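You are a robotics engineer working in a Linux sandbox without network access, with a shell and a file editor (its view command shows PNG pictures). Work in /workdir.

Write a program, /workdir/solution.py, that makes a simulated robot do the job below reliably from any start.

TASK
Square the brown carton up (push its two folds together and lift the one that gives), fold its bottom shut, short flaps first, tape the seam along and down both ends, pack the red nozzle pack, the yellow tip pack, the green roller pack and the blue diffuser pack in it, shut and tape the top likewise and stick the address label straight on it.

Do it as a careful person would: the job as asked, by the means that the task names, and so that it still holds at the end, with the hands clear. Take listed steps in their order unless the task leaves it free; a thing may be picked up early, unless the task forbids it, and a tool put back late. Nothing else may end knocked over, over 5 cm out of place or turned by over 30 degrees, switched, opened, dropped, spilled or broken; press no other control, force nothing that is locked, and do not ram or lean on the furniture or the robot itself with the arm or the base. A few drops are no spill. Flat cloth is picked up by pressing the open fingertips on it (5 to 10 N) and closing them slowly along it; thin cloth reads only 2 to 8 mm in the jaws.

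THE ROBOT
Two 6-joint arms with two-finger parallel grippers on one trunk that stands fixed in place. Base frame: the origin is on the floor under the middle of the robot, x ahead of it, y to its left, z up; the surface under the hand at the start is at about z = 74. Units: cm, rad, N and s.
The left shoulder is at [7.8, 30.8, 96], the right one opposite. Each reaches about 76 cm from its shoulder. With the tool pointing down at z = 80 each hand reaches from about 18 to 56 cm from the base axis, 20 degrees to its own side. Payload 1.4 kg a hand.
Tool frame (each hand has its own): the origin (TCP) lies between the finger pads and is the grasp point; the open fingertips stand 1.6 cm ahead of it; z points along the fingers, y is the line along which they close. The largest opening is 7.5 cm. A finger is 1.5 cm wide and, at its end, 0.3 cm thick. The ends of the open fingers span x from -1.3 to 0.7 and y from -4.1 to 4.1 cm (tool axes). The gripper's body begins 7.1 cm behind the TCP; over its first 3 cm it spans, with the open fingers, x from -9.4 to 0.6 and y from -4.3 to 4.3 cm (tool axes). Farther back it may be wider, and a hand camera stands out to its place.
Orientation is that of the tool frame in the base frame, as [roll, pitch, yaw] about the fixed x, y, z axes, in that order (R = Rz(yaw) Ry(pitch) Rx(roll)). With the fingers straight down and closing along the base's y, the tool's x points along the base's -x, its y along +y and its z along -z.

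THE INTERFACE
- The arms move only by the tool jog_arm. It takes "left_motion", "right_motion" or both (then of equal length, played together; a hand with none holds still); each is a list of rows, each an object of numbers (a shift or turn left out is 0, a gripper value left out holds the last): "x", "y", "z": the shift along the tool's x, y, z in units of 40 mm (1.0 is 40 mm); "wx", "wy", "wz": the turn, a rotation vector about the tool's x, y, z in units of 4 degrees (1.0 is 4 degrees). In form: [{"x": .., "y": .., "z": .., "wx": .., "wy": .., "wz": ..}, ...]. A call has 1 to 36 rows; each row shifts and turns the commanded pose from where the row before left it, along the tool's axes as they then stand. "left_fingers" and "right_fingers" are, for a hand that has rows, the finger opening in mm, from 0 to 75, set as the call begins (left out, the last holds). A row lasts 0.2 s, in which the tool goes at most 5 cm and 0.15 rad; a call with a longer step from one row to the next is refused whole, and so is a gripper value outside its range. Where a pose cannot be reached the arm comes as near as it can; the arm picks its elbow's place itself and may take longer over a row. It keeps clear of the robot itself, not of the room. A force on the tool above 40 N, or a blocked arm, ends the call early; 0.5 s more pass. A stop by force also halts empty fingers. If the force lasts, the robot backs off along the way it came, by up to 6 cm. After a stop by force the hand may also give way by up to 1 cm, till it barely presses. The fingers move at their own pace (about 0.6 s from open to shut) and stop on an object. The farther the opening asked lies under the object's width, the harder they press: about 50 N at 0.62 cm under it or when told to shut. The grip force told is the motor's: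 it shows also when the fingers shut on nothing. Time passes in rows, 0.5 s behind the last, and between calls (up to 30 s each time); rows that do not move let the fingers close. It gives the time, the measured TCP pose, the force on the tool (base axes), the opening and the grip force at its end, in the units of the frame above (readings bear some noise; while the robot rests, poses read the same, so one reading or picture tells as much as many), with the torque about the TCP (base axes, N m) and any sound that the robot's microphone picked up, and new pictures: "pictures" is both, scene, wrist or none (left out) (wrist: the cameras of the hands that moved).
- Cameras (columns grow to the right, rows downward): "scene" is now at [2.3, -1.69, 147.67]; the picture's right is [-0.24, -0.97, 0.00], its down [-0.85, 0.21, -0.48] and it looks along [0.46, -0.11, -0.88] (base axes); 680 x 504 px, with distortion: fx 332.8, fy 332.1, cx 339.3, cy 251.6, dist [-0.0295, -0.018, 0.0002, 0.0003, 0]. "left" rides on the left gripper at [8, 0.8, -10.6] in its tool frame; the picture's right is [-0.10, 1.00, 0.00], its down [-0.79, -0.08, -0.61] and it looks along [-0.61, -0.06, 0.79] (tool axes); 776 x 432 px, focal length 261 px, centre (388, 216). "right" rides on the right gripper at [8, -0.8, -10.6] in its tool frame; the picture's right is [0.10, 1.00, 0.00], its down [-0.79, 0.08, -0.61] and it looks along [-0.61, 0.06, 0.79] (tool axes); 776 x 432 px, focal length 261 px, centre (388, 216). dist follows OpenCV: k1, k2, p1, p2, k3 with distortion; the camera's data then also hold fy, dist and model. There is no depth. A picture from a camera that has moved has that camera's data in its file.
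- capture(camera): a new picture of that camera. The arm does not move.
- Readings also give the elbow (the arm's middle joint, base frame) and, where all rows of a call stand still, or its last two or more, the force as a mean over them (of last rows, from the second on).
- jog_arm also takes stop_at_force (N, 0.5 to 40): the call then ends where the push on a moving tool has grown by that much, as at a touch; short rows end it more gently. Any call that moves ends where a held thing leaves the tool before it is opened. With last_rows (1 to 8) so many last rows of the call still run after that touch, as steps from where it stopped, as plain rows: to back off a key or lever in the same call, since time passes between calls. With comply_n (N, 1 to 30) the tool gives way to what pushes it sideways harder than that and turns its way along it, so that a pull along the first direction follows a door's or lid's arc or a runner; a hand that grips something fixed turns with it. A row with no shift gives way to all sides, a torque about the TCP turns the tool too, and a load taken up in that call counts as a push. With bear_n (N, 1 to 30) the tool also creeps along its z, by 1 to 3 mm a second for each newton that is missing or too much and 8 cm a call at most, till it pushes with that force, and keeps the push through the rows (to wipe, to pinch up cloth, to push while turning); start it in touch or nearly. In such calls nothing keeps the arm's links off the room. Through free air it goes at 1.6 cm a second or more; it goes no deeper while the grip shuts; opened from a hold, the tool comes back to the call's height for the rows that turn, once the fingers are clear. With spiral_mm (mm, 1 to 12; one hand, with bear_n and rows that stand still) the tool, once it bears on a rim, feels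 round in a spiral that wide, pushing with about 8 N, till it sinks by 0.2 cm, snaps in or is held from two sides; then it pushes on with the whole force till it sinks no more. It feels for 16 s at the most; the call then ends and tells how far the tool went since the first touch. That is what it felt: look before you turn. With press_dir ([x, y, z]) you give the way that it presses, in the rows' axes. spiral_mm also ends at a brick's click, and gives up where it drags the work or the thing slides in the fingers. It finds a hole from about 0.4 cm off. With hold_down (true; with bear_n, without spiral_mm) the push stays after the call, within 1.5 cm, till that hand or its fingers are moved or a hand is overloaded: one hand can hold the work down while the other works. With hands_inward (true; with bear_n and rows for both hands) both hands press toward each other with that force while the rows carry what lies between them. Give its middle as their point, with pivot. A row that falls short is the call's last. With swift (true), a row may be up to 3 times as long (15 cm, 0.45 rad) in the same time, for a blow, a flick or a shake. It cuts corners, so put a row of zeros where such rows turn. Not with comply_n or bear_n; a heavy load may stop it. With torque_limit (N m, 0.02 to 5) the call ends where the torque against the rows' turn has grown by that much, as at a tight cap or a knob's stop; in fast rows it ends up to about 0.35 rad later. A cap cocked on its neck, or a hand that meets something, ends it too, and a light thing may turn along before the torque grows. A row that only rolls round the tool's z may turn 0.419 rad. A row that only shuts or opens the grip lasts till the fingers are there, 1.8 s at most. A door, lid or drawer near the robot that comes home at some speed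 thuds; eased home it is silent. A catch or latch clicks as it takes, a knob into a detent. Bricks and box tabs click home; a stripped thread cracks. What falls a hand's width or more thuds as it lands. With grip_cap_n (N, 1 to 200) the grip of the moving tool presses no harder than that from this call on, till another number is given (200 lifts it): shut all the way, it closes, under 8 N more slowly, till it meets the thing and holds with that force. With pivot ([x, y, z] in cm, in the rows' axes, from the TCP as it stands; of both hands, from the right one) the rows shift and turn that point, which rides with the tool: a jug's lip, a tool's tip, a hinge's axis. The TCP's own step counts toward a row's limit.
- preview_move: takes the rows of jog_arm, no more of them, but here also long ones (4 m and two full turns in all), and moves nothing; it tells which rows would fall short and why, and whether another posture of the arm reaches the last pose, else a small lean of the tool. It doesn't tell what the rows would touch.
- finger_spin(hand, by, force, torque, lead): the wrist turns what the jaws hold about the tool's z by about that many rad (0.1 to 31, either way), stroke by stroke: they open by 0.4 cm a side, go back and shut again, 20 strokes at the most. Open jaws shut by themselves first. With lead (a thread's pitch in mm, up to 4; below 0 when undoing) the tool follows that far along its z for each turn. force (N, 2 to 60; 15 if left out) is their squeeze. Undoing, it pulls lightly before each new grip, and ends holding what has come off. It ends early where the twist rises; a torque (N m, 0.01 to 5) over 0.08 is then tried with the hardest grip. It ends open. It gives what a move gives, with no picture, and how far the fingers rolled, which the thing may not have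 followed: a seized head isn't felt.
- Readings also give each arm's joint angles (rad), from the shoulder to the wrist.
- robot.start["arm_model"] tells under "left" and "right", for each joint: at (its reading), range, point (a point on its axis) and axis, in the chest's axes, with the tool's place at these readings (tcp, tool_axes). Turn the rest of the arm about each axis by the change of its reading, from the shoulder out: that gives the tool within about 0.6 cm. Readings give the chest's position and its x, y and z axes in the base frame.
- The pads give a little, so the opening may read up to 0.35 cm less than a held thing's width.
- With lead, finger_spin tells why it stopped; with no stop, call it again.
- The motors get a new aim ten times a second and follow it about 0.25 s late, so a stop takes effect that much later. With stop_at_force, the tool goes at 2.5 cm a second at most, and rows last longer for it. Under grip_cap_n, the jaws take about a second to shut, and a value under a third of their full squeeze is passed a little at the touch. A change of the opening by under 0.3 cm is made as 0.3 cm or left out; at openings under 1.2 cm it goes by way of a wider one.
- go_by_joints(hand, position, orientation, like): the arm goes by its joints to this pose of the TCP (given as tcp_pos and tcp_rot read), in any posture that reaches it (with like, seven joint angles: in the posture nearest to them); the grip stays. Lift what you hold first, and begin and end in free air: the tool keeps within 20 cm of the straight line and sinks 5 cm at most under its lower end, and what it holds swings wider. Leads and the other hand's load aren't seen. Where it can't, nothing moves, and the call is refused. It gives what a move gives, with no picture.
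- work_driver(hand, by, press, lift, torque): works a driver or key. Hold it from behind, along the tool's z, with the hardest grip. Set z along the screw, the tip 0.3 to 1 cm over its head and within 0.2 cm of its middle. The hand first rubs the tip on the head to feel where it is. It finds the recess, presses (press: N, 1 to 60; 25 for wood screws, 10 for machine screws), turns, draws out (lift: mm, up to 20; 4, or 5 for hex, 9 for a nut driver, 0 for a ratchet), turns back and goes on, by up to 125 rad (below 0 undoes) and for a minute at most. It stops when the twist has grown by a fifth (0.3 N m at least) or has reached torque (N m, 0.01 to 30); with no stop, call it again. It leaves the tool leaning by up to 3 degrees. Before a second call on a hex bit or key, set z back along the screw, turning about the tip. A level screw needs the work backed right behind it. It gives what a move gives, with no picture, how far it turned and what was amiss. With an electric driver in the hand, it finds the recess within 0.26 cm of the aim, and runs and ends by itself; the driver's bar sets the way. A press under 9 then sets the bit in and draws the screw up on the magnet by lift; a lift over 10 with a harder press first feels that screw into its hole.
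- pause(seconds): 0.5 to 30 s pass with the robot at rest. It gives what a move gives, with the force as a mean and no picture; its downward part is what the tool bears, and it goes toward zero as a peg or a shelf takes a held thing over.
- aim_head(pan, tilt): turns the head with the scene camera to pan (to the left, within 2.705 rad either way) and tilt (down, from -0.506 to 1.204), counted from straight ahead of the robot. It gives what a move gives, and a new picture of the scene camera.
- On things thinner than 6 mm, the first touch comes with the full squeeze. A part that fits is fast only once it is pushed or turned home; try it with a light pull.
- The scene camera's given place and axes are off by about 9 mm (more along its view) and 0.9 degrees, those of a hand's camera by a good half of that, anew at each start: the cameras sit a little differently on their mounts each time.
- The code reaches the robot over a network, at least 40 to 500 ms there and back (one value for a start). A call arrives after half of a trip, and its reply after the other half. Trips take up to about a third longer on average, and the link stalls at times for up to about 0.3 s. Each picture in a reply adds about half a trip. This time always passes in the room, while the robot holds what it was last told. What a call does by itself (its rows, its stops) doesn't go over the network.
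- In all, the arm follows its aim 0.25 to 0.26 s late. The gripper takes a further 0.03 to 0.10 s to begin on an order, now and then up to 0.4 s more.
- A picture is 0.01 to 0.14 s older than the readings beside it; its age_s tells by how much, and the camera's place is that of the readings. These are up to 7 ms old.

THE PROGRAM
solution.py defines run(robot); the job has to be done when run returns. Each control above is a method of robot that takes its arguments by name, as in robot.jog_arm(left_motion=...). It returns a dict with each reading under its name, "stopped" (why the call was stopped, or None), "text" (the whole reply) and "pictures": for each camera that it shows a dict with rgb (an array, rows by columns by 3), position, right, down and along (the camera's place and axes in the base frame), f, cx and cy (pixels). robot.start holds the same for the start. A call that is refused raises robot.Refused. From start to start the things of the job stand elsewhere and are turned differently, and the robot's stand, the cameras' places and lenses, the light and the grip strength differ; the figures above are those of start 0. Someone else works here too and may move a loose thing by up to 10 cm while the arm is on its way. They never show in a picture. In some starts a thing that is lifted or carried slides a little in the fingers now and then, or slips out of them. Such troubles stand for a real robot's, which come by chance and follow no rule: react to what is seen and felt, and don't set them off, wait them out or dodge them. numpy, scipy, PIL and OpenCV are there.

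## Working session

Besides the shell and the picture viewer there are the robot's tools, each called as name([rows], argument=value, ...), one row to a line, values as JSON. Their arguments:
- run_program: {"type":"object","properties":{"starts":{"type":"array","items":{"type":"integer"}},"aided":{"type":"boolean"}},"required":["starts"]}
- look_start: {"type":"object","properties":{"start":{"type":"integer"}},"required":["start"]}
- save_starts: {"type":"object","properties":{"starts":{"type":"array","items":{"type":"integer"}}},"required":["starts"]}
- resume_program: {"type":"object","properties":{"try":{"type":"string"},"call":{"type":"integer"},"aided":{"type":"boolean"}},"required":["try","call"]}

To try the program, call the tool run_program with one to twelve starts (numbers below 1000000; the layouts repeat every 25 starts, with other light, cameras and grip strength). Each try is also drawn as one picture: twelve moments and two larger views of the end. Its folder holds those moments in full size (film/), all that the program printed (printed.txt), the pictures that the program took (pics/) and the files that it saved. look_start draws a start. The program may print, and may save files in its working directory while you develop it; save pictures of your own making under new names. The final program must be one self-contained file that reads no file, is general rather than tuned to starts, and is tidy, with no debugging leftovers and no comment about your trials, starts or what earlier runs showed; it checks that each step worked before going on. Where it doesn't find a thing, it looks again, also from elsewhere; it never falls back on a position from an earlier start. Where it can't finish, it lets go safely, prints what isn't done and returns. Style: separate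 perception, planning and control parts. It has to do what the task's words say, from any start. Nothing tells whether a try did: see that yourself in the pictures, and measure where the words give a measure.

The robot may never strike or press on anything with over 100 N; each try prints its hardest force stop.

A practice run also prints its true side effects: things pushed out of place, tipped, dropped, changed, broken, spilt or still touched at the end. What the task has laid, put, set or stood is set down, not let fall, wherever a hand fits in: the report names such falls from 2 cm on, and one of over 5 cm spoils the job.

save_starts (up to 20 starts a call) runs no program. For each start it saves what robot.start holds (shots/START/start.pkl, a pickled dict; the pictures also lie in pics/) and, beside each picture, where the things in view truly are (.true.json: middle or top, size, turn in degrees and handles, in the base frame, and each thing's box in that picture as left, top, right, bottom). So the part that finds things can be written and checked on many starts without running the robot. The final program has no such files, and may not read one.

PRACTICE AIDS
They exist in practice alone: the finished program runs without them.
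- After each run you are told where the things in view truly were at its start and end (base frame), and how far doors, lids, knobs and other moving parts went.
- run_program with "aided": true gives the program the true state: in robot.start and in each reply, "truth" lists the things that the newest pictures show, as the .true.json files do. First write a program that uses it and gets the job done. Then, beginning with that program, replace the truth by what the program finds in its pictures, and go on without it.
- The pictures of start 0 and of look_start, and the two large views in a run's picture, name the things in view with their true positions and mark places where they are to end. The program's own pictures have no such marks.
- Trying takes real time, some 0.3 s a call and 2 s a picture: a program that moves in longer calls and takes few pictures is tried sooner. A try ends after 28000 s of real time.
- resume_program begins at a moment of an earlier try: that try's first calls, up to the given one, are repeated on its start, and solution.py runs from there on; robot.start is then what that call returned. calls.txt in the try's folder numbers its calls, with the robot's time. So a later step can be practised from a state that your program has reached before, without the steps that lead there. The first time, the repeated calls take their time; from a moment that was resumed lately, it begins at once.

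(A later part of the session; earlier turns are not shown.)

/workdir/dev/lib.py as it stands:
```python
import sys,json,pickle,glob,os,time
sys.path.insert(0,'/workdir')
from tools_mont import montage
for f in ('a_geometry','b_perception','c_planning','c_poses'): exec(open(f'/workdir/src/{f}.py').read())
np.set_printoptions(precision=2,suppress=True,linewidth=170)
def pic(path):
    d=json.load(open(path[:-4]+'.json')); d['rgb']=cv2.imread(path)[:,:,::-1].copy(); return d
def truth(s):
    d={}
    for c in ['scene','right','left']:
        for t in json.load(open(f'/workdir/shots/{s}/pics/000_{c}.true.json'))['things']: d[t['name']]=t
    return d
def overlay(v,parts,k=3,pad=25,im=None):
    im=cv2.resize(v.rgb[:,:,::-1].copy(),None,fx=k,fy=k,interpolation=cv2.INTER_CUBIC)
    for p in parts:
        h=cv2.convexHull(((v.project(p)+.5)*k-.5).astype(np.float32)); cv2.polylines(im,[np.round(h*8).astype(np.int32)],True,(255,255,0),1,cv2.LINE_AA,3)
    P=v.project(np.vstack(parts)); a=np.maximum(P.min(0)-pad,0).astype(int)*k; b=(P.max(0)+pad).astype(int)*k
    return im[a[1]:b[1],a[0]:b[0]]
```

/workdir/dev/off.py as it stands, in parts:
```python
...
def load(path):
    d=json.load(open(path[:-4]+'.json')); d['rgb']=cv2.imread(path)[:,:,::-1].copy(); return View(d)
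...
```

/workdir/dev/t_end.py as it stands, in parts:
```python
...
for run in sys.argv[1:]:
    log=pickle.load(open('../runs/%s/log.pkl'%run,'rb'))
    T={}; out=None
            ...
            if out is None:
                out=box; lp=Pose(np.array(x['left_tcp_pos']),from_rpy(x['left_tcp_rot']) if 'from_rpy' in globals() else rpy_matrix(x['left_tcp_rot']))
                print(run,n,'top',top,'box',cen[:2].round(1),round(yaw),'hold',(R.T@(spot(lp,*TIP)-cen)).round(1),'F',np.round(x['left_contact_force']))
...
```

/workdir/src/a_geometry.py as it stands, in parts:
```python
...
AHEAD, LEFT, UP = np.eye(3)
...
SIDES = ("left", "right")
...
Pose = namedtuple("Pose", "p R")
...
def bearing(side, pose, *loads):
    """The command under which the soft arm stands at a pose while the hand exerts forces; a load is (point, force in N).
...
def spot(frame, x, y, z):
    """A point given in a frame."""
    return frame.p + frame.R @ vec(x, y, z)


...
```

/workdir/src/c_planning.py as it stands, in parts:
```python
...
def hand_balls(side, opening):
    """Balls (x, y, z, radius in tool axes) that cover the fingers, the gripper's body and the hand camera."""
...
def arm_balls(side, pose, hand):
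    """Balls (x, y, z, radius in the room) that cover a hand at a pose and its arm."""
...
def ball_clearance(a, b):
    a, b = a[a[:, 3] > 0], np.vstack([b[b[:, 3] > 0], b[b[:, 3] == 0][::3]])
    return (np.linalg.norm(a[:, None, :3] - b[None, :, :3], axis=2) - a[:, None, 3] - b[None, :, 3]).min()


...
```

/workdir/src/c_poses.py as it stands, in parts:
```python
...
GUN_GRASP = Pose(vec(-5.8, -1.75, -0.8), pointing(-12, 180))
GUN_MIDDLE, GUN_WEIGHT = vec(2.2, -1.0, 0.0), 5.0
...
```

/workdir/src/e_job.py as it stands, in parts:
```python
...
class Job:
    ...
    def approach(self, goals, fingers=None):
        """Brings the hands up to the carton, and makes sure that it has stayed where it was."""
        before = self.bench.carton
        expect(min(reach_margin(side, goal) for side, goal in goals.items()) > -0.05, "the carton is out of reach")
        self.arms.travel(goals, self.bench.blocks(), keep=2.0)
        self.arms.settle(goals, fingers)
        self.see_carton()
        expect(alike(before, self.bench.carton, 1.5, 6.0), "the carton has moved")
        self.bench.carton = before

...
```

```bash
cd /workdir/dev && sed -i "s/from_rpy(x\['left_tcp_rot'\]) if 'from_rpy' in globals() else rpy_matrix(x\['left_tcp_rot'\])/Rotation.from_euler('xyz',x['left_tcp_rot']).as_matrix()/" t_end.py && python3 t_end.py 107_start7 107_start3 107_start4 107_start2 2>&1 | awk '/^107/{print; k=0; next} {k++; if(k>=4) print}' | head -130; grep -h "taped_share" ../runs/107_start*/trace.txt
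```

```text
107_start7 192 top 17.85 box [44.7 -7.7] 67 hold [ 0.6 -6.8 17.8] F [-2.  0. 12.]
    #195 d(0.0 0.0) yaw 0.0 tilt 90.0 F [-1.  1. -2.] 
    #196 d(-0.1 -0.1) yaw 0.0 tilt 90.0 F [-0.  6. -3.] rip
    #198 d(-0.3 -1.0) yaw 1.0 tilt 90.0 F [ 2.  5. -3.] rip
    #199 d(-0.3 -1.0) yaw 1.0 tilt 90.0 F [-0.  4. -3.] 
    #200 d(-0.3 -1.0) yaw 1.0 tilt 90.0 F [-1.  5. -4.] rip
    #201 d(-0.3 -1.0) yaw 1.0 tilt 90.0 F [ 3.  7. -4.] 
    #202 d(-0.2 -1.4) yaw 1.0 tilt 90.0 F [-1.  5. -4.] snap
    #203 d(-0.2 -1.4) yaw 1.0 tilt 90.0 F [-3. -2. -6.] 
107_start7 420 top 10.45 box [43.9 -7.9] 62 hold [ 2.3 -5.  10.3] F [-0.  0. 15.]
    #423 d(0.0 0.0) yaw 0.0 tilt 90.0 F [-0. -1. -4.] 
    #424 d(0.0 0.0) yaw 0.0 tilt 90.0 F [-0.  5. -4.] rip
    #426 d(0.0 0.0) yaw 0.0 tilt 90.0 F [ 1.  7. -4.] rip
    #427 d(0.0 0.0) yaw 0.0 tilt 90.0 F [-1.  5. -1.] 
    #428 d(0.0 0.0) yaw 0.0 tilt 90.0 F [-0.  4. -6.] rip
    #429 d(0.0 0.0) yaw 0.0 tilt 90.0 F [ 1.  5. -6.] 
    #430 d(0.0 0.0) yaw 0.0 tilt 90.0 F [ 0.  7. -5.] snap
    #431 d(0.0 0.0) yaw 0.0 tilt 90.0 F [-2. -1. -4.] 
107_start3 224 top 17.85 box [43.9 -6.8] 62 hold [ 2.2 -6.6 18.2] F [-0.  0. 14.]
    #227 d(0.0 0.0) yaw 0.0 tilt 90.0 F [ 1.  1. -4.] 
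    #228 d(-0.9 -0.6) yaw 5.0 tilt 90.0 F [ 1.  6. -3.] rip
    #230 d(-0.9 -0.6) yaw 5.0 tilt 90.0 F [-2. -2. -5.] 
    #231 d(-1.2 -0.9) yaw 7.0 tilt 90.0 F [-2.  5. -4.] 
    #233 d(-1.2 -0.9) yaw 7.0 tilt 90.0 F [ 1.  1. -7.] 
    #234 d(-1.3 -1.0) yaw 7.0 tilt 90.0 F [-0.  4. -4.] 
    #236 d(-1.6 -1.3) yaw 9.0 tilt 90.0 F [-0.  4. -4.] rip
    #237 d(-1.6 -1.3) yaw 9.0 tilt 90.0 F [-0.  3. -1.] 
    #238 d(-1.6 -1.3) yaw 9.0 tilt 90.0 F [ 1.  4. -2.] rip
    #239 d(-1.6 -1.3) yaw 9.0 tilt 90.0 F [ 1.  3. -8.] 
    #240 d(-1.6 -1.3) yaw 9.0 tilt 90.0 F [ 1.  5. -6.] snap
    #241 d(-1.7 -1.3) yaw 9.0 tilt 90.0 F [ 3. -1. -3.] 
107_start3 452 top 10.45 box [44.2 -8.3] 66 hold [ 0.7 -5.7 10.8] F [ 0.  0. 15.]
    #455 d(0.0 0.0) yaw 0.0 tilt 90.0 F [ 0.  1. -3.] 
    #456 d(0.0 0.0) yaw 0.0 tilt 90.0 F [-1.  7. -3.] rip
    #458 d(0.0 0.0) yaw 0.0 tilt 90.0 F [-3.  6. -1.] rip
    #459 d(0.0 0.0) yaw 0.0 tilt 90.0 F [-1.  5. -2.] 
    #460 d(0.0 0.0) yaw 0.0 tilt 90.0 F [ 1.  6. -5.] rip
    #461 d(0.0 0.0) yaw 0.0 tilt 90.0 F [ 0.  5. -6.] 
    #462 d(0.0 -0.1) yaw 0.0 tilt 90.0 F [-1.  6. -4.] snap
    #463 d(0.0 -0.1) yaw 0.0 tilt 90.0 F [ 0. -1. -5.] 
107_start4 271 top 17.85 box [39.6 -7. ] 67 hold [ 0.8 -6.1 18.7] F [ 0.  0. 18.]
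    #274 d(0.0 0.0) yaw 0.0 tilt 90.0 F [ 1.  1. -3.] 
    #275 d(-0.3 -0.2) yaw 2.0 tilt 90.0 F [ 1.  8. -5.] rip
    #277 d(-0.3 -0.2) yaw 2.0 tilt 90.0 F [ 1. -0. -4.] 
    #278 d(-0.7 -0.8) yaw 5.0 tilt 90.0 F [ 2.  6. -4.] 
    #280 d(-0.7 -0.8) yaw 5.0 tilt 90.0 F [ 2.  1. -4.] 
    #281 d(-0.7 -0.8) yaw 5.0 tilt 90.0 F [-0.  4. -2.] 
    #283 d(-0.7 -0.8) yaw 5.0 tilt 90.0 F [ 0.  6. -2.] rip
    #284 d(-0.7 -0.8) yaw 5.0 tilt 90.0 F [-0.  6. -2.] 
    #285 d(-0.7 -0.8) yaw 5.0 tilt 90.0 F [ 1.  5. -2.] rip
    #286 d(-0.7 -0.8) yaw 5.0 tilt 90.0 F [ 1.  7. -5.] snap
    #287 d(-0.8 -0.8) yaw 5.0 tilt 90.0 F [ 1.  1. -4.] 
107_start4 364 top 17.85 box [38.9 -6.9] 62 hold [ 0.8 -6.  18.7] F [-1.  1. 18.]
    #367 d(0.0 0.0) yaw 0.0 tilt 90.0 F [ 3.  2. -4.] 
    #368 d(-0.5 -0.5) yaw 4.0 tilt 90.0 F [-3.  2. -4.] rip
    #370 d(-0.5 -0.5) yaw 4.0 tilt 90.0 F [ 1.  0. -3.] 
    #371 d(-0.8 -0.8) yaw 6.0 tilt 90.0 F [-1.  5. -2.] 
    #373 d(-0.8 -0.8) yaw 6.0 tilt 90.0 F [ 1.  0. -6.] 
    #374 d(-1.0 -1.1) yaw 8.0 tilt 90.0 F [-1.  3. -7.] 
    #376 d(-1.0 -1.1) yaw 8.0 tilt 90.0 F [ 2.  7. -3.] rip
    #377 d(-1.0 -1.1) yaw 8.0 tilt 90.0 F [ 0.  6. -3.] 
    #378 d(-1.0 -1.1) yaw 8.0 tilt 90.0 F [ 2.  4. -2.] rip
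    #379 d(-1.0 -1.2) yaw 8.0 tilt 90.0 F [ 1.  7. -7.] snap
    #380 d(-1.0 -1.2) yaw 8.0 tilt 90.0 F [ 2. -2. -4.] 
107_start2 230 top 17.85 box [43.7 -6.5] 58 hold [ 1.7 -6.6 18.7] F [-0.  0. 15.]
    #236 d(0.0 0.0) yaw -0.0 tilt 90.0 F [-1. -1. -5.] 
    #238 d(0.0 0.0) yaw -0.0 tilt 90.0 F [-0.  1. -4.] 
    #241 d(0.0 0.0) yaw -0.0 tilt 90.0 F [ 1.  2. -3.] 
    #243 d(0.0 0.0) yaw -0.0 tilt 90.0 F [-3.  0. -5.] 
    #245 d(0.0 0.0) yaw -0.0 tilt 90.0 F [-4.  1. -4.] 
    #246 d(0.0 0.0) yaw -0.0 tilt 90.0 F [ 5.  5. -4.] 
    #248 d(0.0 0.0) yaw -0.0 tilt 90.0 F [-1.  5. -6.] snap
    #249 d(0.0 0.0) yaw -0.0 tilt 90.0 F [-1. -0. -5.] 
107_start2 321 top 17.85 box [43.8 -6.6] 58 hold [ 1.8 -6.6 18.7] F [ 1. -1. 15.]
    #327 d(0.0 0.0) yaw -0.0 tilt 90.0 F [-1. -0. -4.] 
    #329 d(0.0 0.0) yaw -0.0 tilt 90.0 F [-1.  0. -5.] 
    #332 d(0.0 0.0) yaw -0.0 tilt 90.0 F [ 0.  1. -6.] 
    #334 d(0.0 0.0) yaw -0.0 tilt 90.0 F [ 0.  3. -3.] 
    #336 d(0.1 0.1) yaw -0.0 tilt 90.0 F [-4.  2. -4.] 
    #337 d(0.1 0.1) yaw -0.0 tilt 90.0 F [ 1.  3. -3.] snap
    #338 d(0.1 0.1) yaw -0.0 tilt 90.0 F [-2. -3. -7.] 
107_start2 420 top 17.85 box [43.8 -6.6] 58 hold [ 1.8 -6.5 18.7] F [-0.  0. 16.]
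    #426 d(0.0 0.0) yaw -0.0 tilt 90.0 F [-1.  1. -4.] 
    #428 d(0.0 0.0) yaw -0.0 tilt 90.0 F [-2. -1. -3.] 
    #431 d(0.0 0.0) yaw -0.0 tilt 90.0 F [-0.  1. -3.] 
    #433 d(0.0 0.0) yaw -0.0 tilt 90.0 F [-1.  1. -5.] 
    #435 d(0.0 0.0) yaw -0.0 tilt 90.0 F [ 0.  2. -1.] 
    #436 d(0.0 0.0) yaw -0.0 tilt 90.0 F [ 1.  2. -4.] 
    #437 d(0.0 0.0) yaw -0.0 tilt 90.0 F [ 2.  3. -3.] snap
    #438 d(0.0 0.0) yaw -0.0 tilt 90.0 F [-1. -0. -5.] 
107_start2 522 top 17.85 box [43.8 -6.7] 58 hold [ 1.8 -6.5 18.7] F [-1.  1. 15.]
    #528 d(0.0 0.0) yaw -0.0 tilt 90.0 F [-1. -1. -4.] 
    #530 d(0.0 0.0) yaw -0.0 tilt 90.0 F [-0.  0. -4.] 
    #533 d(0.0 0.0) yaw -0.0 tilt 90.0 F [-0.  0. -4.] 
    #535 d(0.0 0.0) yaw -0.0 tilt 90.0 F [-1.  0. -5.] 
    #537 d(0.0 0.0) yaw -0.0 tilt 90.0 F [ 4.  3. -4.] 
    #538 d(0.0 0.0) yaw -0.0 tilt 90.0 F [ 1.  2. -3.] 
    #540 d(0.1 -0.0) yaw -0.0 tilt 90.0 F [-1.  4. -6.] snap
    #541 d(0.1 -0.0) yaw -0.0 tilt 90.0 F [-1.  0. -4.] 
    taped_share  (np.float64(1.0), np.float64(2.5))
    taped_share  (np.float64(1.0), np.float64(2.5))
    taped_share  (np.float64(1.0), np.float64(2.5))
    taped_share  (np.float64(1.0), np.float64(2.5))
    taped_share  (np.float64(1.0), np.float64(1.5))
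    taped_share  (np.float64(1.0), np.float64(1.5))
    taped_share  (np.float64(1.0), np.float64(1.5))
    taped_share  (np.float64(1.0), np.float64(1.5))
    taped_share  (np.float64(1.0), np.float64(6.5))
    taped_share  (np.float64(1.0), np.float64(7.0))
    taped_share  (np.float64(0.7906976744186046), np.float64(6.5))
    taped_share  (np.float64(1.0), np.float64(6.5))
    taped_share  (np.float64(1.0), np.float64(6.5))
    taped_share  (np.float64(1.0), np.float64(6.5))
```

```bash
cd /workdir && awk '/^#(17[0-9]|1[89][0-9]|2[0-4][0-9]) /{p=1} /^#250 /{p=0} p' runs/107_start2/trace.txt | sed 's/<tape$//; s/move<go<//' | grep -v "travel\|settle" | cut -c1-165 | tail -75
```

```text
#179 419 move<grip<take_gun<tape R[52.5 -57.2 76.4] F[-2 2 1] g2.2 | gun=[57. -53.1 76.9],27,t0
#180 422 move<take_gun<tape R[52.8 -57.5 84. ] F[0 1 -4] g2.2 | gun=[57.2 -53.5 84.3],27,t1
#181 422 picture<scene<find<see_carton PIC
    find_carton  [44.4 -6.8 59.2 93.4 86.3 55.3 61.4] misfit 0.02 seen 0.96
#184 433 tape R[63.5 -17.3 110.5] F[-1 0 -4] g2.2
#185 433 picture<scene<tape PIC
    find_roller  [-1.8  0.3 -1.2  3.9] misfit 0.08 seen 0.81
#188 439 picture<scene<find<see_carton PIC
    find_carton  [44.5 -6.6 58.2 90.2 89.5 52.4 59. ] misfit 0.03 seen 0.78
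#189 441 move<hold_flaps<tape L[41.2 -5.4 97.9] F[2 -3 3] g7.5 | fB=57
#190 443 move<hold_flaps<tape L[40.9 -5.1 96.1] F[4 -3 8] g7.5 | bB=66 | fB=75
#191 446 move<hold_flaps<tape L[40.8 -4.8 94.5] F[0 0 15] g7.4 | bB=90 | fB=90
#192 447 move<hold_flaps<tape L[40.8 -4.8 94.4] F[-3 0 19] g7.4
#193 448 move<grip<hold_flaps<tape L[40.9 -4.7 94.3] F[-1 2 19] g4.1
#194 448 picture<scene<see_shut_box<tape PIC
    find_carton  [44.4 -6.6 57.8] misfit 0.01 seen 0.70
#195 450 tape_first_end<tape R[64.3 -17.7 106.5] F[0 0 -3] g2.2 | gun=[63.7 -18.2 100.2],157,t87
#196 451 tape_first_end<tape R[64.3 -17.7 106.1] F[2 -1 -4] g2.2 | gun=[63.7 -18.2 99.8],157,t87
#197 454 tape_first_end<tape R[62.3 -16.6 105.7] F[6 -4 -4] g2.2 HEARD rip | gun=[61.9 -17.4 99.4],156,t87
#198 455 tape_first_end<tape R[62.1 -16.1 105.7] F[7 -5 -3] g2.2
#199 456 tape_first_end<tape R[62.1 -16.1 106.7] F[2 -4 -6] g2.2 | gun=[61.8 -17.1 100.4],158,t87
#200 457 tape_first_end<tape R[62. -16.1 107.9] F[4 -4 -5] g2.2 HEARD rip | gun=[61.7 -17.1 101.7],158,t87
#201 459 tape_first_end<tape R[61.9 -16.1 109.6] F[3 -3 -6] g2.2 HEARD rip | gun=[61.6 -17.2 103.4],159,t87
#202 461 tape_first_end<tape R[62.8 -16.6 110.2] F[-10 1 -8] g2.2 | gun=[62.1 -17.2 103.9],159,t87
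#203 463 tape_seam<tape R[63. -16.6 113.6] F[-10 1 -8] g2.2 | gun=[62.3 -17.1 107.3],159,t87
#204 464 tape_seam<tape R[60.4 -15.2 113.3] F[3 0 -2] g2.2 | gun=[59.8 -16. 106.9],160,t86
#205 465 tape_seam<tape R[60.4 -15.1 113.2] F[0 -1 -4] g2.2
#206 467 tape_seam<tape R[60.4 -15.1 111.8] F[2 -1 2] g2.2 HEARD rip | gun=[59.6 -15.9 105.6],159,t87
#207 469 roll<tape_seam R[59.3 -14.4 112. ] F[8 -1 4] g2.2 | gun=[58.7 -15.3 105.8],158,t87
#208 470 roll<tape_seam R[57.4 -13.1 112.2] F[3 0 2] g2.2 HEARD rip | gun=[57. -14.2 106.1],159,t87
#209 470 picture<scene<roll<tape_seam PIC
    find_roller_end  [0.1 1.  0. ] misfit 0.00 seen 1.45
#210 472 roll<tape_seam R[55.1 -11.8 112.5] F[3 0 2] g2.2 HEARD rip | gun=[54.9 -13.1 106.5],165,t88
#211 473 roll<tape_seam R[52. -10. 112.7] F[4 0 2] g2.2 HEARD rip | gun=[52.1 -11.6 106.9],-176,t87
#212 473 picture<scene<roll<tape_seam PIC
    find_roller_end  [-0.2  0.8  0. ] misfit 0.00 seen 1.50
#213 477 move<lift_left_hand<tape_seam<tape L[40.7 -2.6 98.3] F[-1 1 -2] g4.0
#215 484 roll<tape_seam R[48.6 -7.7 113. ] F[0 0 1] g2.2 HEARD rip | gun=[49.2 -9.8 107.5],-73,t88
#216 484 picture<scene<roll<tape_seam PIC
    find_roller_end  [-0.3  0.2  0. ] misfit 0.00 seen 1.41
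#217 486 roll<tape_seam R[44.7 -5. 113.1] F[2 0 2] g2.2 HEARD rip | gun=[45.7 -7.6 107.9],-49,t88
#218 488 roll<tape_seam R[40.6 -2.3 112.7] F[1 0 3] g2.2 HEARD rip | gun=[42.2 -5.5 108.1],-43,t88
#219 488 picture<scene<roll<tape_seam PIC
    find_roller_end  [-0.4 -0.2  0. ] misfit 0.00 seen 1.45
#220 490 roll<tape_seam R[35.9 1.3 111.7] F[1 0 4] g2.2 HEARD rip, rip | gun=[38. -2.5 107.8],-40,t89
#221 493 roll<tape_seam R[32. 3.7 110.4] F[0 -2 -2] g2.2 HEARD rip | gun=[34.6 -0.5 107.2],-38,t89
#222 494 roll<tape_seam R[28.6 5.7 108.9] F[1 -1 2] g2.2 HEARD rip | gun=[31.4 1.1 106.4],-38,t89
#223 494 picture<scene<roll<tape_seam PIC
    find_roller_end  [-0.9  0.2  0. ] misfit 0.00 seen 1.41
#225 502 move<tape_seam<tape L[50.4 -7.3 94. ] F[-3 0 8] g0.0
#226 503 move<tape_seam<tape L[50.2 -7.2 93.8] F[-1 1 13] g0.0
#227 504 move<tape_seam<tape L[50.1 -7.2 93.7] F[-1 0 14] g0.0
#228 505 tape_seam<tape R[28.1 6.8 108.8] F[0 -1 1] g2.2 | gun=[30.8 2.1 106.3],-39,t89
#229 506 tape_seam<tape R[27.1 7.6 108.7] F[1 -1 2] g2.2 HEARD rip | gun=[29.8 2.9 106.3],-39,t89
#230 507 tape_second_end<tape R[26.9 7.7 108.8] F[1 -3 -2] g2.2 SHORT
#231 508 anchor<tape_second_end
#232 509 tape_second_end<tape R[26.4 7.9 108.6] F[0 -1 -2] g2.2 SHORT | gun=[29.1 3.2 106.2],-39,t88
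#233 510 anchor<tape_second_end
#234 512 tape_second_end<tape R[24.8 9.2 107. ] F[0 -2 -4] g2.2 SHORT | gun=[27.4 4.5 104.5],-40,t87
#235 512 anchor<tape_second_end | gun=[27. 4.2 102.2],-43,t83
#236 514 tape_second_end<tape R[24. 10.7 106.5] F[0 -1 -5] g2.2 SHORT | gun=[26.5 6. 103.9],-40,t87
#237 515 anchor<tape_second_end | gun=[26.1 5.7 101.7],-43,t83
#238 516 tape_second_end<tape R[25. 10.3 105.9] F[-1 0 -4] g2.2 SHORT | gun=[27.4 5.5 103.6],-43,t85
#239 517 anchor<tape_second_end | gun=[26.9 5.2 101.4],-45,t81
#240 517 picture<scene<see_shut_box<tape_second_end PIC
    find_carton  [43.5 -6.3 58.9] misfit 0.01 seen 0.58
#241 519 tape_second_end<tape R[25.3 10.3 105.7] F[-1 2 -3] g2.2 SHORT | gun=[27.6 5.5 103.6],-43,t85
#242 520 anchor<tape_second_end | gun=[27.2 5.3 101.5],-45,t82
#243 521 tape_second_end<tape R[25.4 10.6 105.5] F[-2 -2 -5] g2.2 SHORT | gun=[27.7 5.9 103.3],-42,t87
#244 522 anchor<tape_second_end | gun=[27.4 5.6 101.2],-44,t83
#245 523 tape_second_end<tape R[25.6 11. 105.5] F[-2 -3 -4] g2.2 | gun=[27.9 6.2 103.2],-40,t89
#246 524 tape_second_end<tape R[26.3 10.2 105.8] F[-2 7 -4] g2.2 SHORT | gun=[28.5 5.7 103.1],-40,t90
#247 525 anchor<tape_second_end | gun=[28.1 5.4 100.9],-42,t86
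#248 528 tape_second_end<tape R[28.6 7.7 106.1] F[-4 2 -6] g2.2 HEARD snap | gun=[30.6 3.9 102.4],-39,t88
#249 529 tape_second_end<tape R[28.5 7.4 106.2] F[0 -1 -5] g2.2 SHORT | gun=[30.4 3.4 102.5],-41,t88
```

```bash
cd /workdir/dev && cat > t_short.py <<'EOF'
from lib import *
import re
for run in sys.argv[1:]:
    log=pickle.load(open('../runs/%s/log.pkl'%run,'rb'))
    k=0
    for n,name,chain,x,aim in log:
        if 'out of reach' in x.get('text','') and k<4:
            k+=1
            t=x['text']; i=t.index('out of reach')
            print(run,n,chain,'|',t[max(0,i-80):i+200].replace('\n',' '))
            print('    q',x['right_joint angles'],x['left_joint angles'])
EOF
python3 t_short.py 107_start2 107_start12 107_start4 107_start0 107_start3 107_start7; grep -n "LIMIT\|RANGE" ../src/a_geometry.py; grep -n "def reach_margin" -A14 ../src/a_geometry.py;  grep -n "def within_reach" -A16 ../src/a_geometry.py
```

```text
107_start2 230 move<go<tape_second_end<tape | , 0.0, 2.274, -0.387, 2.039, -0.85] right_elbow: [5.4, -32.4, 122.0] right hand out of reach, approached as far as the arm can: row 3 (row 3: the arm would meet the other arm; short by 0.8 cm and 0.017 rad) right joints allow a turn about the tool's z of: [1.222, 0.0] chest posit
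    q [1.309, -0.169, 0.0, 2.274, -0.387, 2.039, -0.85] [0.538, 0.84, 0.0, 1.007, 0.614, 0.887, -0.323]
107_start2 232 move<go<tape_second_end<tape |  0.0, 2.265, -0.37, 2.065, -0.859] right_elbow: [5.5, -32.1, 122.11] right hand out of reach, approached as far as the arm can: row 3 (row 3: the arm would meet the other arm; short by 0.7 cm and 0.017 rad) right joints allow a turn about the tool's z of: [1.222, 0.0] chest posit
    q [1.332, -0.161, 0.0, 2.265, -0.37, 2.065, -0.859] [0.538, 0.84, 0.0, 1.007, 0.614, 0.887, -0.323]
107_start2 234 move<go<tape_second_end<tape | 0.0, 2.262, -0.391, 2.108, -0.833] right_elbow: [5.79, -30.8, 122.2] right hand out of reach, approached as far as the arm can: row 4 (row 4: the arm would meet the other arm; short by 0.4 cm and 0.017 rad) right joints allow a turn about the tool's z of: [1.92, 0.0] chest positi
    q [1.388, -0.106, 0.0, 2.262, -0.391, 2.108, -0.833] [0.538, 0.84, 0.0, 1.007, 0.614, 0.887, -0.323]
107_start2 236 move<go<tape_second_end<tape | .0, 2.224, -0.389, 2.129, -0.803] right_elbow: [6.1, -29.51, 122.39] right hand out of reach, approached as far as the arm can: row 5 (row 5: the arm would meet the other arm; short by 0.6 cm and 0.017 rad) right joints allow a turn about the tool's z of: [0.0, -0.175] chest posi
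    q [1.415, -0.056, 0.0, 2.224, -0.389, 2.129, -0.803] [0.538, 0.84, 0.0, 1.007, 0.614, 0.887, -0.323]
107_start0 286 move<go<tape_second_end<tape | 0.0, 2.302, -0.424, 2.087, -0.845] right_elbow: [5.41, -32.4, 122.0] right hand out of reach, approached as far as the arm can: row 3 (row 3: the arm would meet the other arm; short by 0.7 cm and 0.017 rad) right joints allow a turn about the tool's z of: [1.047, 0.0] chest posit
    q [1.309, -0.171, 0.0, 2.302, -0.424, 2.087, -0.845] [0.522, 0.946, 0.0, 0.831, 0.696, 0.906, -0.339]
107_start0 288 move<go<tape_second_end<tape | 0.0, 2.297, -0.41, 2.098, -0.857] right_elbow: [5.4, -32.32, 121.99] right hand out of reach, approached as far as the arm can: row 2 (row 2: the arm would meet the other arm; short by 0.7 cm and 0.017 rad) right joints allow a turn about the tool's z of: [0.873, 0.0] chest posit
    q [1.318, -0.166, 0.0, 2.297, -0.41, 2.098, -0.857] [0.522, 0.946, 0.0, 0.831, 0.696, 0.906, -0.339]
107_start0 290 move<go<tape_second_end<tape | .0, 2.293, -0.415, 2.121, -0.867] right_elbow: [5.51, -31.89, 122.1] right hand out of reach, approached as far as the arm can: row 2 (row 2: the arm would meet the other arm; short by 0.5 cm and 0.017 rad) right joints allow a turn about the tool's z of: [1.222, 0.0] chest posit
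    q [1.339, -0.15, 0.0, 2.293, -0.415, 2.121, -0.867] [0.522, 0.946, 0.0, 0.831, 0.696, 0.906, -0.339]
107_start0 292 move<go<tape_second_end<tape |  0.0, 2.29, -0.445, 2.166, -0.831] right_elbow: [5.97, -30.1, 122.3] right hand out of reach, approached as far as the arm can: row 4 (row 4: the arm would meet the other arm; short by 0.6 cm and 0.017 rad) right joints allow a turn about the tool's z of: [2.793, -1.047] chest po
    q [1.393, -0.079, 0.0, 2.29, -0.445, 2.166, -0.831] [0.522, 0.946, 0.0, 0.831, 0.696, 0.906, -0.339]
161:def reach_margin(side, *poses):
162-    """How well the arm reaches all these poses, with its camera clear of the stand and the table; below zero it cannot."""
163-    least = np.inf
164-    for pose in poses:
165-        x, _, z = pose.p + pose.R @ (CAMERA_HEAD * vec(1, -INWARD[side], 1))
166-        room = min(math.hypot(max(x - STAND_FRONT, 0), max(z - STAND_TOP, 0)) - 3.0, z - TABLE - 3.5)
167-        least = min(least, solve_joints(side, pose)[1], room / 12.0)
168-    return least
169-
170-
171-def within_reach(side, pose):
172-    """The pose itself, or the one that the arm comes to with its joints held just within their limits."""
173-    q, margin = solve_joints(side, pose)
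174-    if margin > 0.01 and q[2] > STRAIGHTEST:
175-        return pose
171:def within_reach(side, pose):
172-    """The pose itself, or the one that the arm comes to with its joints held just within their limits."""
173-    q, margin = solve_joints(side, pose)
174-    if margin > 0.01 and q[2] > STRAIGHTEST:
175-        return pose
176-    q[1] -= max(STRAIGHTEST - q[2], 0) / 2
177-    q[3] -= max(STRAIGHTEST - q[2], 0) / 2
178-    q[2] = max(q[2], STRAIGHTEST)
179-    return arm_chain(side, np.clip(q, JOINT_LOW + 0.012, JOINT_HIGH - 0.012))[2]
180-
181-
182-def bearing(side, pose, *loads):
183-    """The command under which the soft arm stands at a pose while the hand exerts forces; a load is (point, force in N).
184-    The forces are lessened where the hand would lag so far that the arm counts as blocked."""
185-    q = solve_joints(side, pose)[0]
186-    places, axes, tool = arm_chain(side, q)
187-    torques = sum(np.einsum("ij,ij->i", np.cross((point - places) / 100.0, force), axes) for point, force in loads)
```

```bash
cd /workdir/dev && sed -n 60,160p ../src/a_geometry.py; sed -n 205,308p ../src/a_geometry.py
```

```text
    c, s = cos(angle), sin(angle)
    return np.array([[c, -s, 0], [s, c, 0], [0, 0, 1]])


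def turn_of(R):
    """The rotation vector (rad) of a rotation matrix."""
    return cv2.Rodrigues(np.asarray(R, float))[0].ravel()


def turned_by(w):
    """The rotation matrix of a rotation vector (rad)."""
    return cv2.Rodrigues(np.asarray(w, float))[0]


def angle_between(Ra, Rb):
    return math.degrees(math.acos(np.clip((np.trace(Ra.T @ Rb) - 1) / 2, -1, 1)))


def pointing(pitch, yaw=0.0, roll=0.0):
    """Tool axes with the fingers down, then leaning forward by pitch and to the left by roll, then turned by yaw."""
    return rot_z(yaw) @ rot_x(roll) @ rot_y(-pitch) @ np.diag([-1.0, 1.0, -1.0])


def tool_axes(z, x):
    """Tool axes with the fingers along z and the camera's side towards x."""
    z = unit(z)
    x = unit(x - z * np.dot(x, z))
    return np.column_stack([x, np.cross(z, x), z])


def leaning(azimuth, lean, camera):
    """Tool axes with one finger above the other, leaning towards an azimuth, and the camera to the left (1) or right (-1)."""
    return tool_axes(rot_z(azimuth) @ vec(sin(lean), 0, -cos(lean)), rot_z(azimuth) @ LEFT * camera)


TIP = vec(0.0, 0.0, 1.6)
FINGER_THICKNESS, FULL_OPENING = 0.3, 7.5


def finger_edge(sign, opening=0.0):
    """The outer edge of one fingertip, in tool axes."""
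    return TIP + LEFT * sign * (opening / 2 + FINGER_THICKNESS)


def placing(point, R, offset=TIP):
    """The tool pose that puts a point of the hand (offset, in tool axes) on a point of the room."""
    return Pose(point - R @ offset, R)


def shifted(pose, shift):
    return Pose(pose.p + shift, pose.R)


def between(a, b, t):
    return Pose(a.p + (b.p - a.p) * t, a.R @ turned_by(turn_of(a.R.T @ b.R) * t))


# An arm's links, its joints' limits (rad) and their stiffness (N m / rad).
SHOULDER = {side: vec(6.01, -30.0 * INWARD[side], 96.02) for side in SIDES}
SHOULDER_OUT, UPPER_ARM, FOREARM, FOREARM_BEND, WRIST_LINK, HAND_LINK, HAND_CRANK = 2.0, 26.4, 25.225, 0.24, 7.39, 16.64, 4.4
JOINT_LOW = vec(-2.583, -1.536, 0.035, -1.536, 0.035, -2.059)
JOINT_HIGH = vec(3.019, 2.059, 3.054, 1.536, 3.107, 2.059)
JOINT_STIFFNESS = vec(80, 80, 80, 10, 10, 10)
STRAIGHTEST, MOST_LAG = FOREARM_BEND + 0.22, 10.0
CAMERA_HEAD = vec(8.3, 0.8, -11.2)
STAND_FRONT, STAND_TOP = 16.0, 85.5


def solve_joints(side, pose):
    """The joint angles for a tool pose, and by how much (rad) the tightest joint stays within its limits."""
    m = INWARD[side]
    wrist = pose.p - HAND_LINK * pose.R[:, 2] - HAND_CRANK * pose.R[:, 0] - SHOULDER[side]
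    pan = math.atan2(wrist[1], wrist[0])
    local = rot_z(-math.degrees(pan)) @ pose.R
    bend = math.asin(min(1.0, max(-1.0, -local[1, 2])))
    pitch = (math.atan2(local[0, 2], local[2, 2]) + 1.0) % (2 * math.pi) - 1.0
    roll = math.atan2(local[1, 0], local[1, 1])
    out = math.hypot(wrist[0], wrist[1]) - SHOULDER_OUT - WRIST_LINK * math.sin(pitch)
    high = wrist[2] - WRIST_LINK * math.cos(pitch)
    span = math.hypot(out, high)
    elbow = math.acos(min(1.0, max(-1.0, (span ** 2 - UPPER_ARM ** 2 - FOREARM ** 2) / (2 * UPPER_ARM * FOREARM))))
    lift = math.atan2(out, high) - math.atan2(FOREARM * math.sin(elbow), UPPER_ARM + FOREARM * math.cos(elbow))
    q = vec(m * pan, lift, elbow + FOREARM_BEND, pitch - lift - elbow - FOREARM_BEND, math.pi / 2 + m * bend, m * roll)
    return q, min((q - JOINT_LOW).min(), (JOINT_HIGH - q).min(), (UPPER_ARM + FOREARM - span) / 12.0)


def arm_chain(side, q):
    """For joint angles: the places and axes of the six joints, and the tool pose."""
    m = INWARD[side]
    plane = rot_z(math.degrees(m * q[0]))
    pitch = q[1] + q[2] + q[3]
    places = [SHOULDER[side], SHOULDER[side] + SHOULDER_OUT * plane[:, 0]]
    for length, angle in ((UPPER_ARM, q[1]), (FOREARM, q[1] + q[2] - FOREARM_BEND), (WRIST_LINK, pitch)):
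        places.append(places[-1] + length * (math.sin(angle) * plane[:, 0] + math.cos(angle) * UP))
    wrist = plane @ rot_y(math.degrees(pitch))
    R = wrist @ rot_x(math.degrees(m * (q[4] - math.pi / 2))) @ rot_z(math.degrees(m * q[5]))
    axes = [m * UP, plane[:, 1], plane[:, 1], plane[:, 1], m * wrist[:, 0], m * R[:, 2]]
    tool = Pose(places[4] + HAND_LINK * R[:, 2] + HAND_CRANK * R[:, 0], R)
    return np.array(places + [places[4]]), np.array(axes), tool



def on_table(x, y, yaw):
    """A frame that lies on the table."""
    return Pose(vec(x, y, TABLE), rot_z(yaw))


def spot(frame, x, y, z):
    """A point given in a frame."""
    return frame.p + frame.R @ vec(x, y, z)


def block(centre, yaw, size):
    return Block(np.asarray(centre, float), rot_z(yaw), np.asarray(size, float) / 2)


def block_on(frame, size, x=0.0, y=0.0):
    """A block that stands on a frame's plane."""
    return Block(spot(frame, x, y, size[2] / 2), frame.R, np.asarray(size, float) / 2)


def corners(solid):
    return solid.centre + np.array(list(itertools.product((-1, 1), repeat=3))) * solid.half @ solid.R.T


def clearance(balls, blocks):
    """The least distance between balls and blocks; below zero they overlap."""
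    least = np.inf
    for centre, R, half in blocks:
        beyond = np.abs((balls[:, :3] - centre) @ R) - half
        distance = np.linalg.norm(np.maximum(beyond, 0), axis=1) + np.minimum(beyond.max(axis=1), 0)
        least = min(least, (distance - balls[:, 3]).min())
    return least


def gap_between(solid, blocks):
    """The distance along the table between a block that stands on it and other blocks; below zero they overlap."""
    across = [np.linspace(-half, half, 2 + int(half)) for half in solid.half[:2]]
    points = [vec(*(solid.centre + solid.R @ vec(x, y, 0))[:2], TABLE, 0.0) for x, y in itertools.product(*across)]
    return clearance(np.array(points), [Block(centre, R, half + UP * 50.0) for centre, R, half in blocks])


def edge_distance(table, points):
    """How far the outermost of the points lies within the table's edges."""
    return float((table.half[:2] - np.abs((np.atleast_2d(points) - table.centre) @ table.R)[:, :2]).min())


def within(table, points, margin=0.0):
    return edge_distance(table, points) > margin


def alike(a, b, distance, angle):
    return norm(a.p - b.p) < distance and angle_between(a.R, b.R) < angle


# The carton: its frame lies under its middle, with y along the seam. While it is flat, the frame lies under the middle
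# of the lower long wall, with the bottom flaps towards -x and the fold that gives on the -y side.
HALF_WIDTH, HALF_LENGTH, FLAP = 7.85, 11.35, 7.5
HALF_TUBE = 12.55
FLAT_SIZE, FLAT_MIDDLE = (2 * HALF_TUBE, 37.0, 1.0), -7.5
BOTTOM_UP, UPRIGHT = 17.85, 10.45
FOLD_BRACED, FOLD_GIVING, SHORT_WALL = 11.0, -26.0, 15.0

# The upper flaps of the standing box, in the order of folding: the hand that folds it, that hand's sideways lean and its
# opening, the flap's outward direction, how far out and how far above the box's top its hinge lies, its half length,
# the force (N) that folds it and the angle that it springs back to. Two spread fingers keep the box from spinning.
Flap = namedtuple("Flap", "side lean opening out half rise reach force rest")
SHORT_FLAPS = Flap("left", 18, 0.0, LEFT, 11.15, -0.6, 7.4, 4.8, 90.0), Flap("right", 18, 0.0, -LEFT, 11.15, -0.6, 7.4, 4.8, 90.0)
LONG_FLAPS = Flap("left", 42, 0.0, AHEAD, 7.7, -0.25, 11.0, 7.0, 53.0), Flap("right", 0, 7.4, -AHEAD, 7.7, -0.25, 11.0, 7.0, 53.0)
FLAPS = SHORT_FLAPS + LONG_FLAPS

PACKS = {"red": (8.0, 5.4, 3.0), "yellow": (6.2, 4.2, 2.8), "green": (4.6, 4.6, 3.2), "blue": (7.2, 3.6, 3.0)}

# A pack on the table: the frame under its middle, and its length, width and height as it lies there.
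Pack = namedtuple("Pack", "p R size")

# The label's frame lies under its middle, with x towards the back of the feeder.
LABEL_LENGTH, LABEL_WIDTH, FEEDER_HEIGHT = 11.4, 7.6, 7.5

# The tape gun: x runs from the handle to the roller, z along the roll's axis; lying, its middle is at GUN_HEIGHT.
GUN_HEIGHT, TAPE_WIDTH = 2.9, 4.8
GUN_ROLL, ROLL_RADIUS = vec(3.75, 0.85, 0.0), 5.4
GUN_ROLLER, ROLLER_RADIUS = vec(14.15, -5.05, 0.0), 1.2
GUN_HANDLE = Block(vec(-8.7, -1.75, 0.0), np.eye(3), vec(6.3, 1.3, 1.1))


def flat_block(frame):
    return block_on(frame, FLAT_SIZE, y=FLAT_MIDDLE)


def box_block(frame, height):
    return block_on(frame, (2 * HALF_WIDTH, 2 * HALF_LENGTH, height))


def pack_block(pack):
    return block_on(pack, pack.size)


def feeder_block(label):
    return block_on(label, (11.8, 12.0, FEEDER_HEIGHT), x=2.6)


def gun_blocks(frame):
    return [block_on(frame, (12.6, 2.6, 4.0), -8.7, -1.75), block_on(frame, (10.8, 10.8, 5.6), 3.75, 0.85),
            block_on(frame, (8.0, 7.5, 5.8), 12.0, -2.7)]
```

```bash
cd /workdir/dev && sed -n 1,60p ../src/c_planning.py; cat > t_meet.py <<'EOF'
from lib import *
import re
for run in sys.argv[1:]:
    log=pickle.load(open('../runs/%s/log.pkl'%run,'rb'))
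    prev=None
    for i,(n,name,chain,x,aim) in enumerate(log[:-1]):
        if 'tape_second_end' in chain and name=='jog_arm':
            nxt=log[i+1][4]
            L=Pose(*aim['left']); 
            short='meet the other' in x['text']
            act={h:Pose(np.array(x[h+'_tcp_pos']),Rotation.from_euler('xyz',x[h+'_tcp_rot']).as_matrix()) for h in SIDES}
            R=bearing('right',act['right'],(spot(act['right'],*(GUN_MIDDLE - GUN_GRASP.p) @ GUN_GRASP.R),UP*GUN_WEIGHT)) if short else Pose(*nxt['right'])
            f=lambda a,b: ball_clearance(arm_balls('left',a,hand_balls('left',0.0)),arm_balls('right',b,hand_balls('right',2.6)))
            print(run,n,'SHORT' if short else '     ','cmd-cmd %.1f  act-cmd %.1f act-act %.1f'%(f(L,R),f(act['left'],R),f(act['left'],act['right'])))
EOF
python3 t_meet.py 107_start2 107_start0 | awk 'NR<=8 || (NR>=55 && NR<=100)'
```

```text
# =====================================================================================================================
# Planning: what the hands would hit, ways that keep clear of it, and the hands' poses for each step of the job.
# =====================================================================================================================

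TABLE_BLOCK = block((70.0, 0.0, TABLE - 10.0), 0.0, (110.0, 200.0, 20.0))
ROBOT_BLOCKS = [block((0.0, 0.0, STAND_TOP - 20.0), 0.0, (2 * STAND_FRONT + 1.0, 95.0, 41.0)),
                block((-2.5, 0.0, 120.0), 0.0, (12.0, 12.0, 70.0))]
PARKED = {side: Pose(vec(20.0, -50.0 * INWARD[side], 98.0), pointing(10, -55 * INWARD[side])) for side in SIDES}


def other(side):
    return SIDES[side == "left"]


def together(steps):
    """A list of goals for some hands, as a list for each hand."""
    return {side: [step[side] for step in steps] for side in steps[0]}


@functools.lru_cache(maxsize=64)
def hand_balls(side, opening):
    """Balls (x, y, z, radius in tool axes) that cover the fingers, the gripper's body and the hand camera."""
    balls = []
    for back in np.linspace(0.0, 8.7, 7):
        for x in np.linspace(0.6, -0.7 - back, 2 + int(back / 2)):
            for y in (opening / 2, opening / 2 + min(FINGER_THICKNESS + 0.25 * back, 2.2)):
                balls += [(x, y, 1.6 - back, 0.0), (x, -y, 1.6 - back, 0.0)]
    balls += [(x, y, -8.6, 1.5) for x in (-8.0, -5.6, -3.2, -0.8) for y in (-3.0, 0.0, 3.0)]
    balls += [(-9.4, y, -7.1, 0.0) for y in (-4.3, 4.3)]
    balls += [(-HAND_CRANK, 0.0, z, 3.3) for z in (-11.5, -14.0, -16.6)]
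    y = -0.8 * INWARD[side]
    return np.array(balls + [(2.0, y, -11.5, 1.0), (4.5, y, -11.5, 1.0), (8.3, y, -11.2, 2.0)])


def arm_balls(side, pose, hand):
    """Balls (x, y, z, radius in the room) that cover a hand at a pose and its arm."""
    places, axes, _ = arm_chain(side, solve_joints(side, pose)[0])
    shoulder, elbow, wrist, bend = places[1:5]
    links = [np.r_[end + (elbow - end) * t, 4.0] for end in (wrist, shoulder) for t in (0.0, 0.25, 0.5, 0.75)]
    links += [np.r_[point - 5.5 * INWARD[side] * axes[4], 3.5] for point in (bend, (bend + wrist) / 2)]
    return np.vstack([np.column_stack([pose.p + hand[:, :3] @ pose.R.T, hand[:, 3]]), links, np.r_[elbow, 4.0]])


def ball_clearance(a, b):
    a, b = a[a[:, 3] > 0], np.vstack([b[b[:, 3] > 0], b[b[:, 3] == 0][::3]])
    return (np.linalg.norm(a[:, None, :3] - b[None, :, :3], axis=2) - a[:, None, 3] - b[None, :, 3]).min()


def fitness(side, poses, hand, blocks, touched=()):
    """Above zero where an arm reaches the poses and keeps clear of the blocks; only the fingers may meet what is touched."""
    margin = min(reach_margin(side, *poses), 0.15)
    for pose in poses:
        if margin > 0:
            balls = arm_balls(side, pose, hand)
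            margin = min(margin, (clearance(balls, blocks) - 0.6) / 10, clearance(balls[balls[:, 3] > 0], [TABLE_BLOCK, *touched]) / 10)
    return margin


107_start2 230 SHORT cmd-cmd 2.8  act-cmd 2.6 act-act 4.1
107_start2 232 SHORT cmd-cmd 2.9  act-cmd 2.7 act-act 4.2
107_start2 234 SHORT cmd-cmd 2.8  act-cmd 2.9 act-act 4.5
107_start2 236 SHORT cmd-cmd 1.9  act-cmd 2.3 act-act 4.4
107_start2 238 SHORT cmd-cmd 1.7  act-cmd 2.4 act-act 4.2
107_start2 241 SHORT cmd-cmd 1.6  act-cmd 2.4 act-act 4.2
107_start2 243 SHORT cmd-cmd 1.3  act-cmd 2.2 act-act 4.1
107_start2 245       cmd-cmd 1.5  act-cmd 2.6 act-act 3.9
107_start0 204       cmd-cmd 14.2  act-cmd 14.9 act-act 16.1
107_start0 205       cmd-cmd 13.1  act-cmd 13.4 act-act 15.1
107_start0 206       cmd-cmd 12.7  act-cmd 12.7 act-act 14.3
107_start0 207       cmd-cmd 13.5  act-cmd 13.7 act-act 15.2
107_start0 286 SHORT cmd-cmd 4.1  act-cmd 3.3 act-act 4.7
107_start0 288 SHORT cmd-cmd 4.0  act-cmd 3.4 act-act 4.8
107_start0 290 SHORT cmd-cmd 4.0  act-cmd 3.4 act-act 4.8
107_start0 292 SHORT cmd-cmd 2.9  act-cmd 3.5 act-act 5.1
107_start0 294 SHORT cmd-cmd 2.8  act-cmd 3.4 act-act 5.0
107_start0 297 SHORT cmd-cmd 2.1  act-cmd 2.8 act-act 4.3
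107_start0 299       cmd-cmd 2.4  act-cmd 3.3 act-act 4.1
107_start0 300       cmd-cmd 3.5  act-cmd 4.7 act-act 5.4
107_start0 301       cmd-cmd 2.8  act-cmd 3.8 act-act 4.9
107_start0 302       cmd-cmd 2.7  act-cmd 3.8 act-act 5.1
107_start0 303 SHORT cmd-cmd 2.5  act-cmd 2.9 act-act 5.0
107_start0 378 SHORT cmd-cmd 2.5  act-cmd 2.8 act-act 3.7
107_start0 380 SHORT cmd-cmd 2.2  act-cmd 2.6 act-act 3.8
107_start0 382 SHORT cmd-cmd 2.0  act-cmd 2.6 act-act 3.8
107_start0 384 SHORT cmd-cmd 1.9  act-cmd 2.6 act-act 3.8
107_start0 386 SHORT cmd-cmd 1.6  act-cmd 2.7 act-act 3.6
107_start0 389 SHORT cmd-cmd 1.1  act-cmd 2.2 act-act 3.3
107_start0 391       cmd-cmd 1.7  act-cmd 3.4 act-act 2.7
107_start0 392       cmd-cmd 3.0  act-cmd 4.8 act-act 3.2
107_start0 393       cmd-cmd 2.3  act-cmd 3.9 act-act 2.6
107_start0 394       cmd-cmd 2.6  act-cmd 4.0 act-act 2.4
107_start0 395       cmd-cmd 3.4  act-cmd 5.0 act-act 3.4
107_start0 396       cmd-cmd 5.2  act-cmd 6.1 act-act 5.0
107_start0 397       cmd-cmd 5.4  act-cmd 5.7 act-act 5.1
107_start0 398       cmd-cmd 4.7  act-cmd 5.1 act-act 7.2
107_start0 471 SHORT cmd-cmd 4.0  act-cmd 3.4 act-act 4.7
107_start0 473 SHORT cmd-cmd 3.9  act-cmd 3.4 act-act 4.8
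107_start0 475 SHORT cmd-cmd 3.6  act-cmd 3.1 act-act 4.6
107_start0 477 SHORT cmd-cmd 3.6  act-cmd 3.9 act-act 5.2
107_start0 479 SHORT cmd-cmd 3.0  act-cmd 3.5 act-act 4.7
107_start0 482 SHORT cmd-cmd 2.7  act-cmd 3.3 act-act 4.6
107_start0 484 SHORT cmd-cmd 2.4  act-cmd 3.0 act-act 4.4
107_start0 486 SHORT cmd-cmd 2.1  act-cmd 2.8 act-act 4.2
107_start0 488 SHORT cmd-cmd 2.2  act-cmd 2.9 act-act 4.8
107_start0 490 SHORT cmd-cmd 1.4  act-cmd 2.2 act-act 4.2
107_start0 492       cmd-cmd 4.1  act-cmd 2.1 act-act 2.4
107_start0 493 SHORT cmd-cmd 4.9  act-cmd 2.4 act-act 2.5
```

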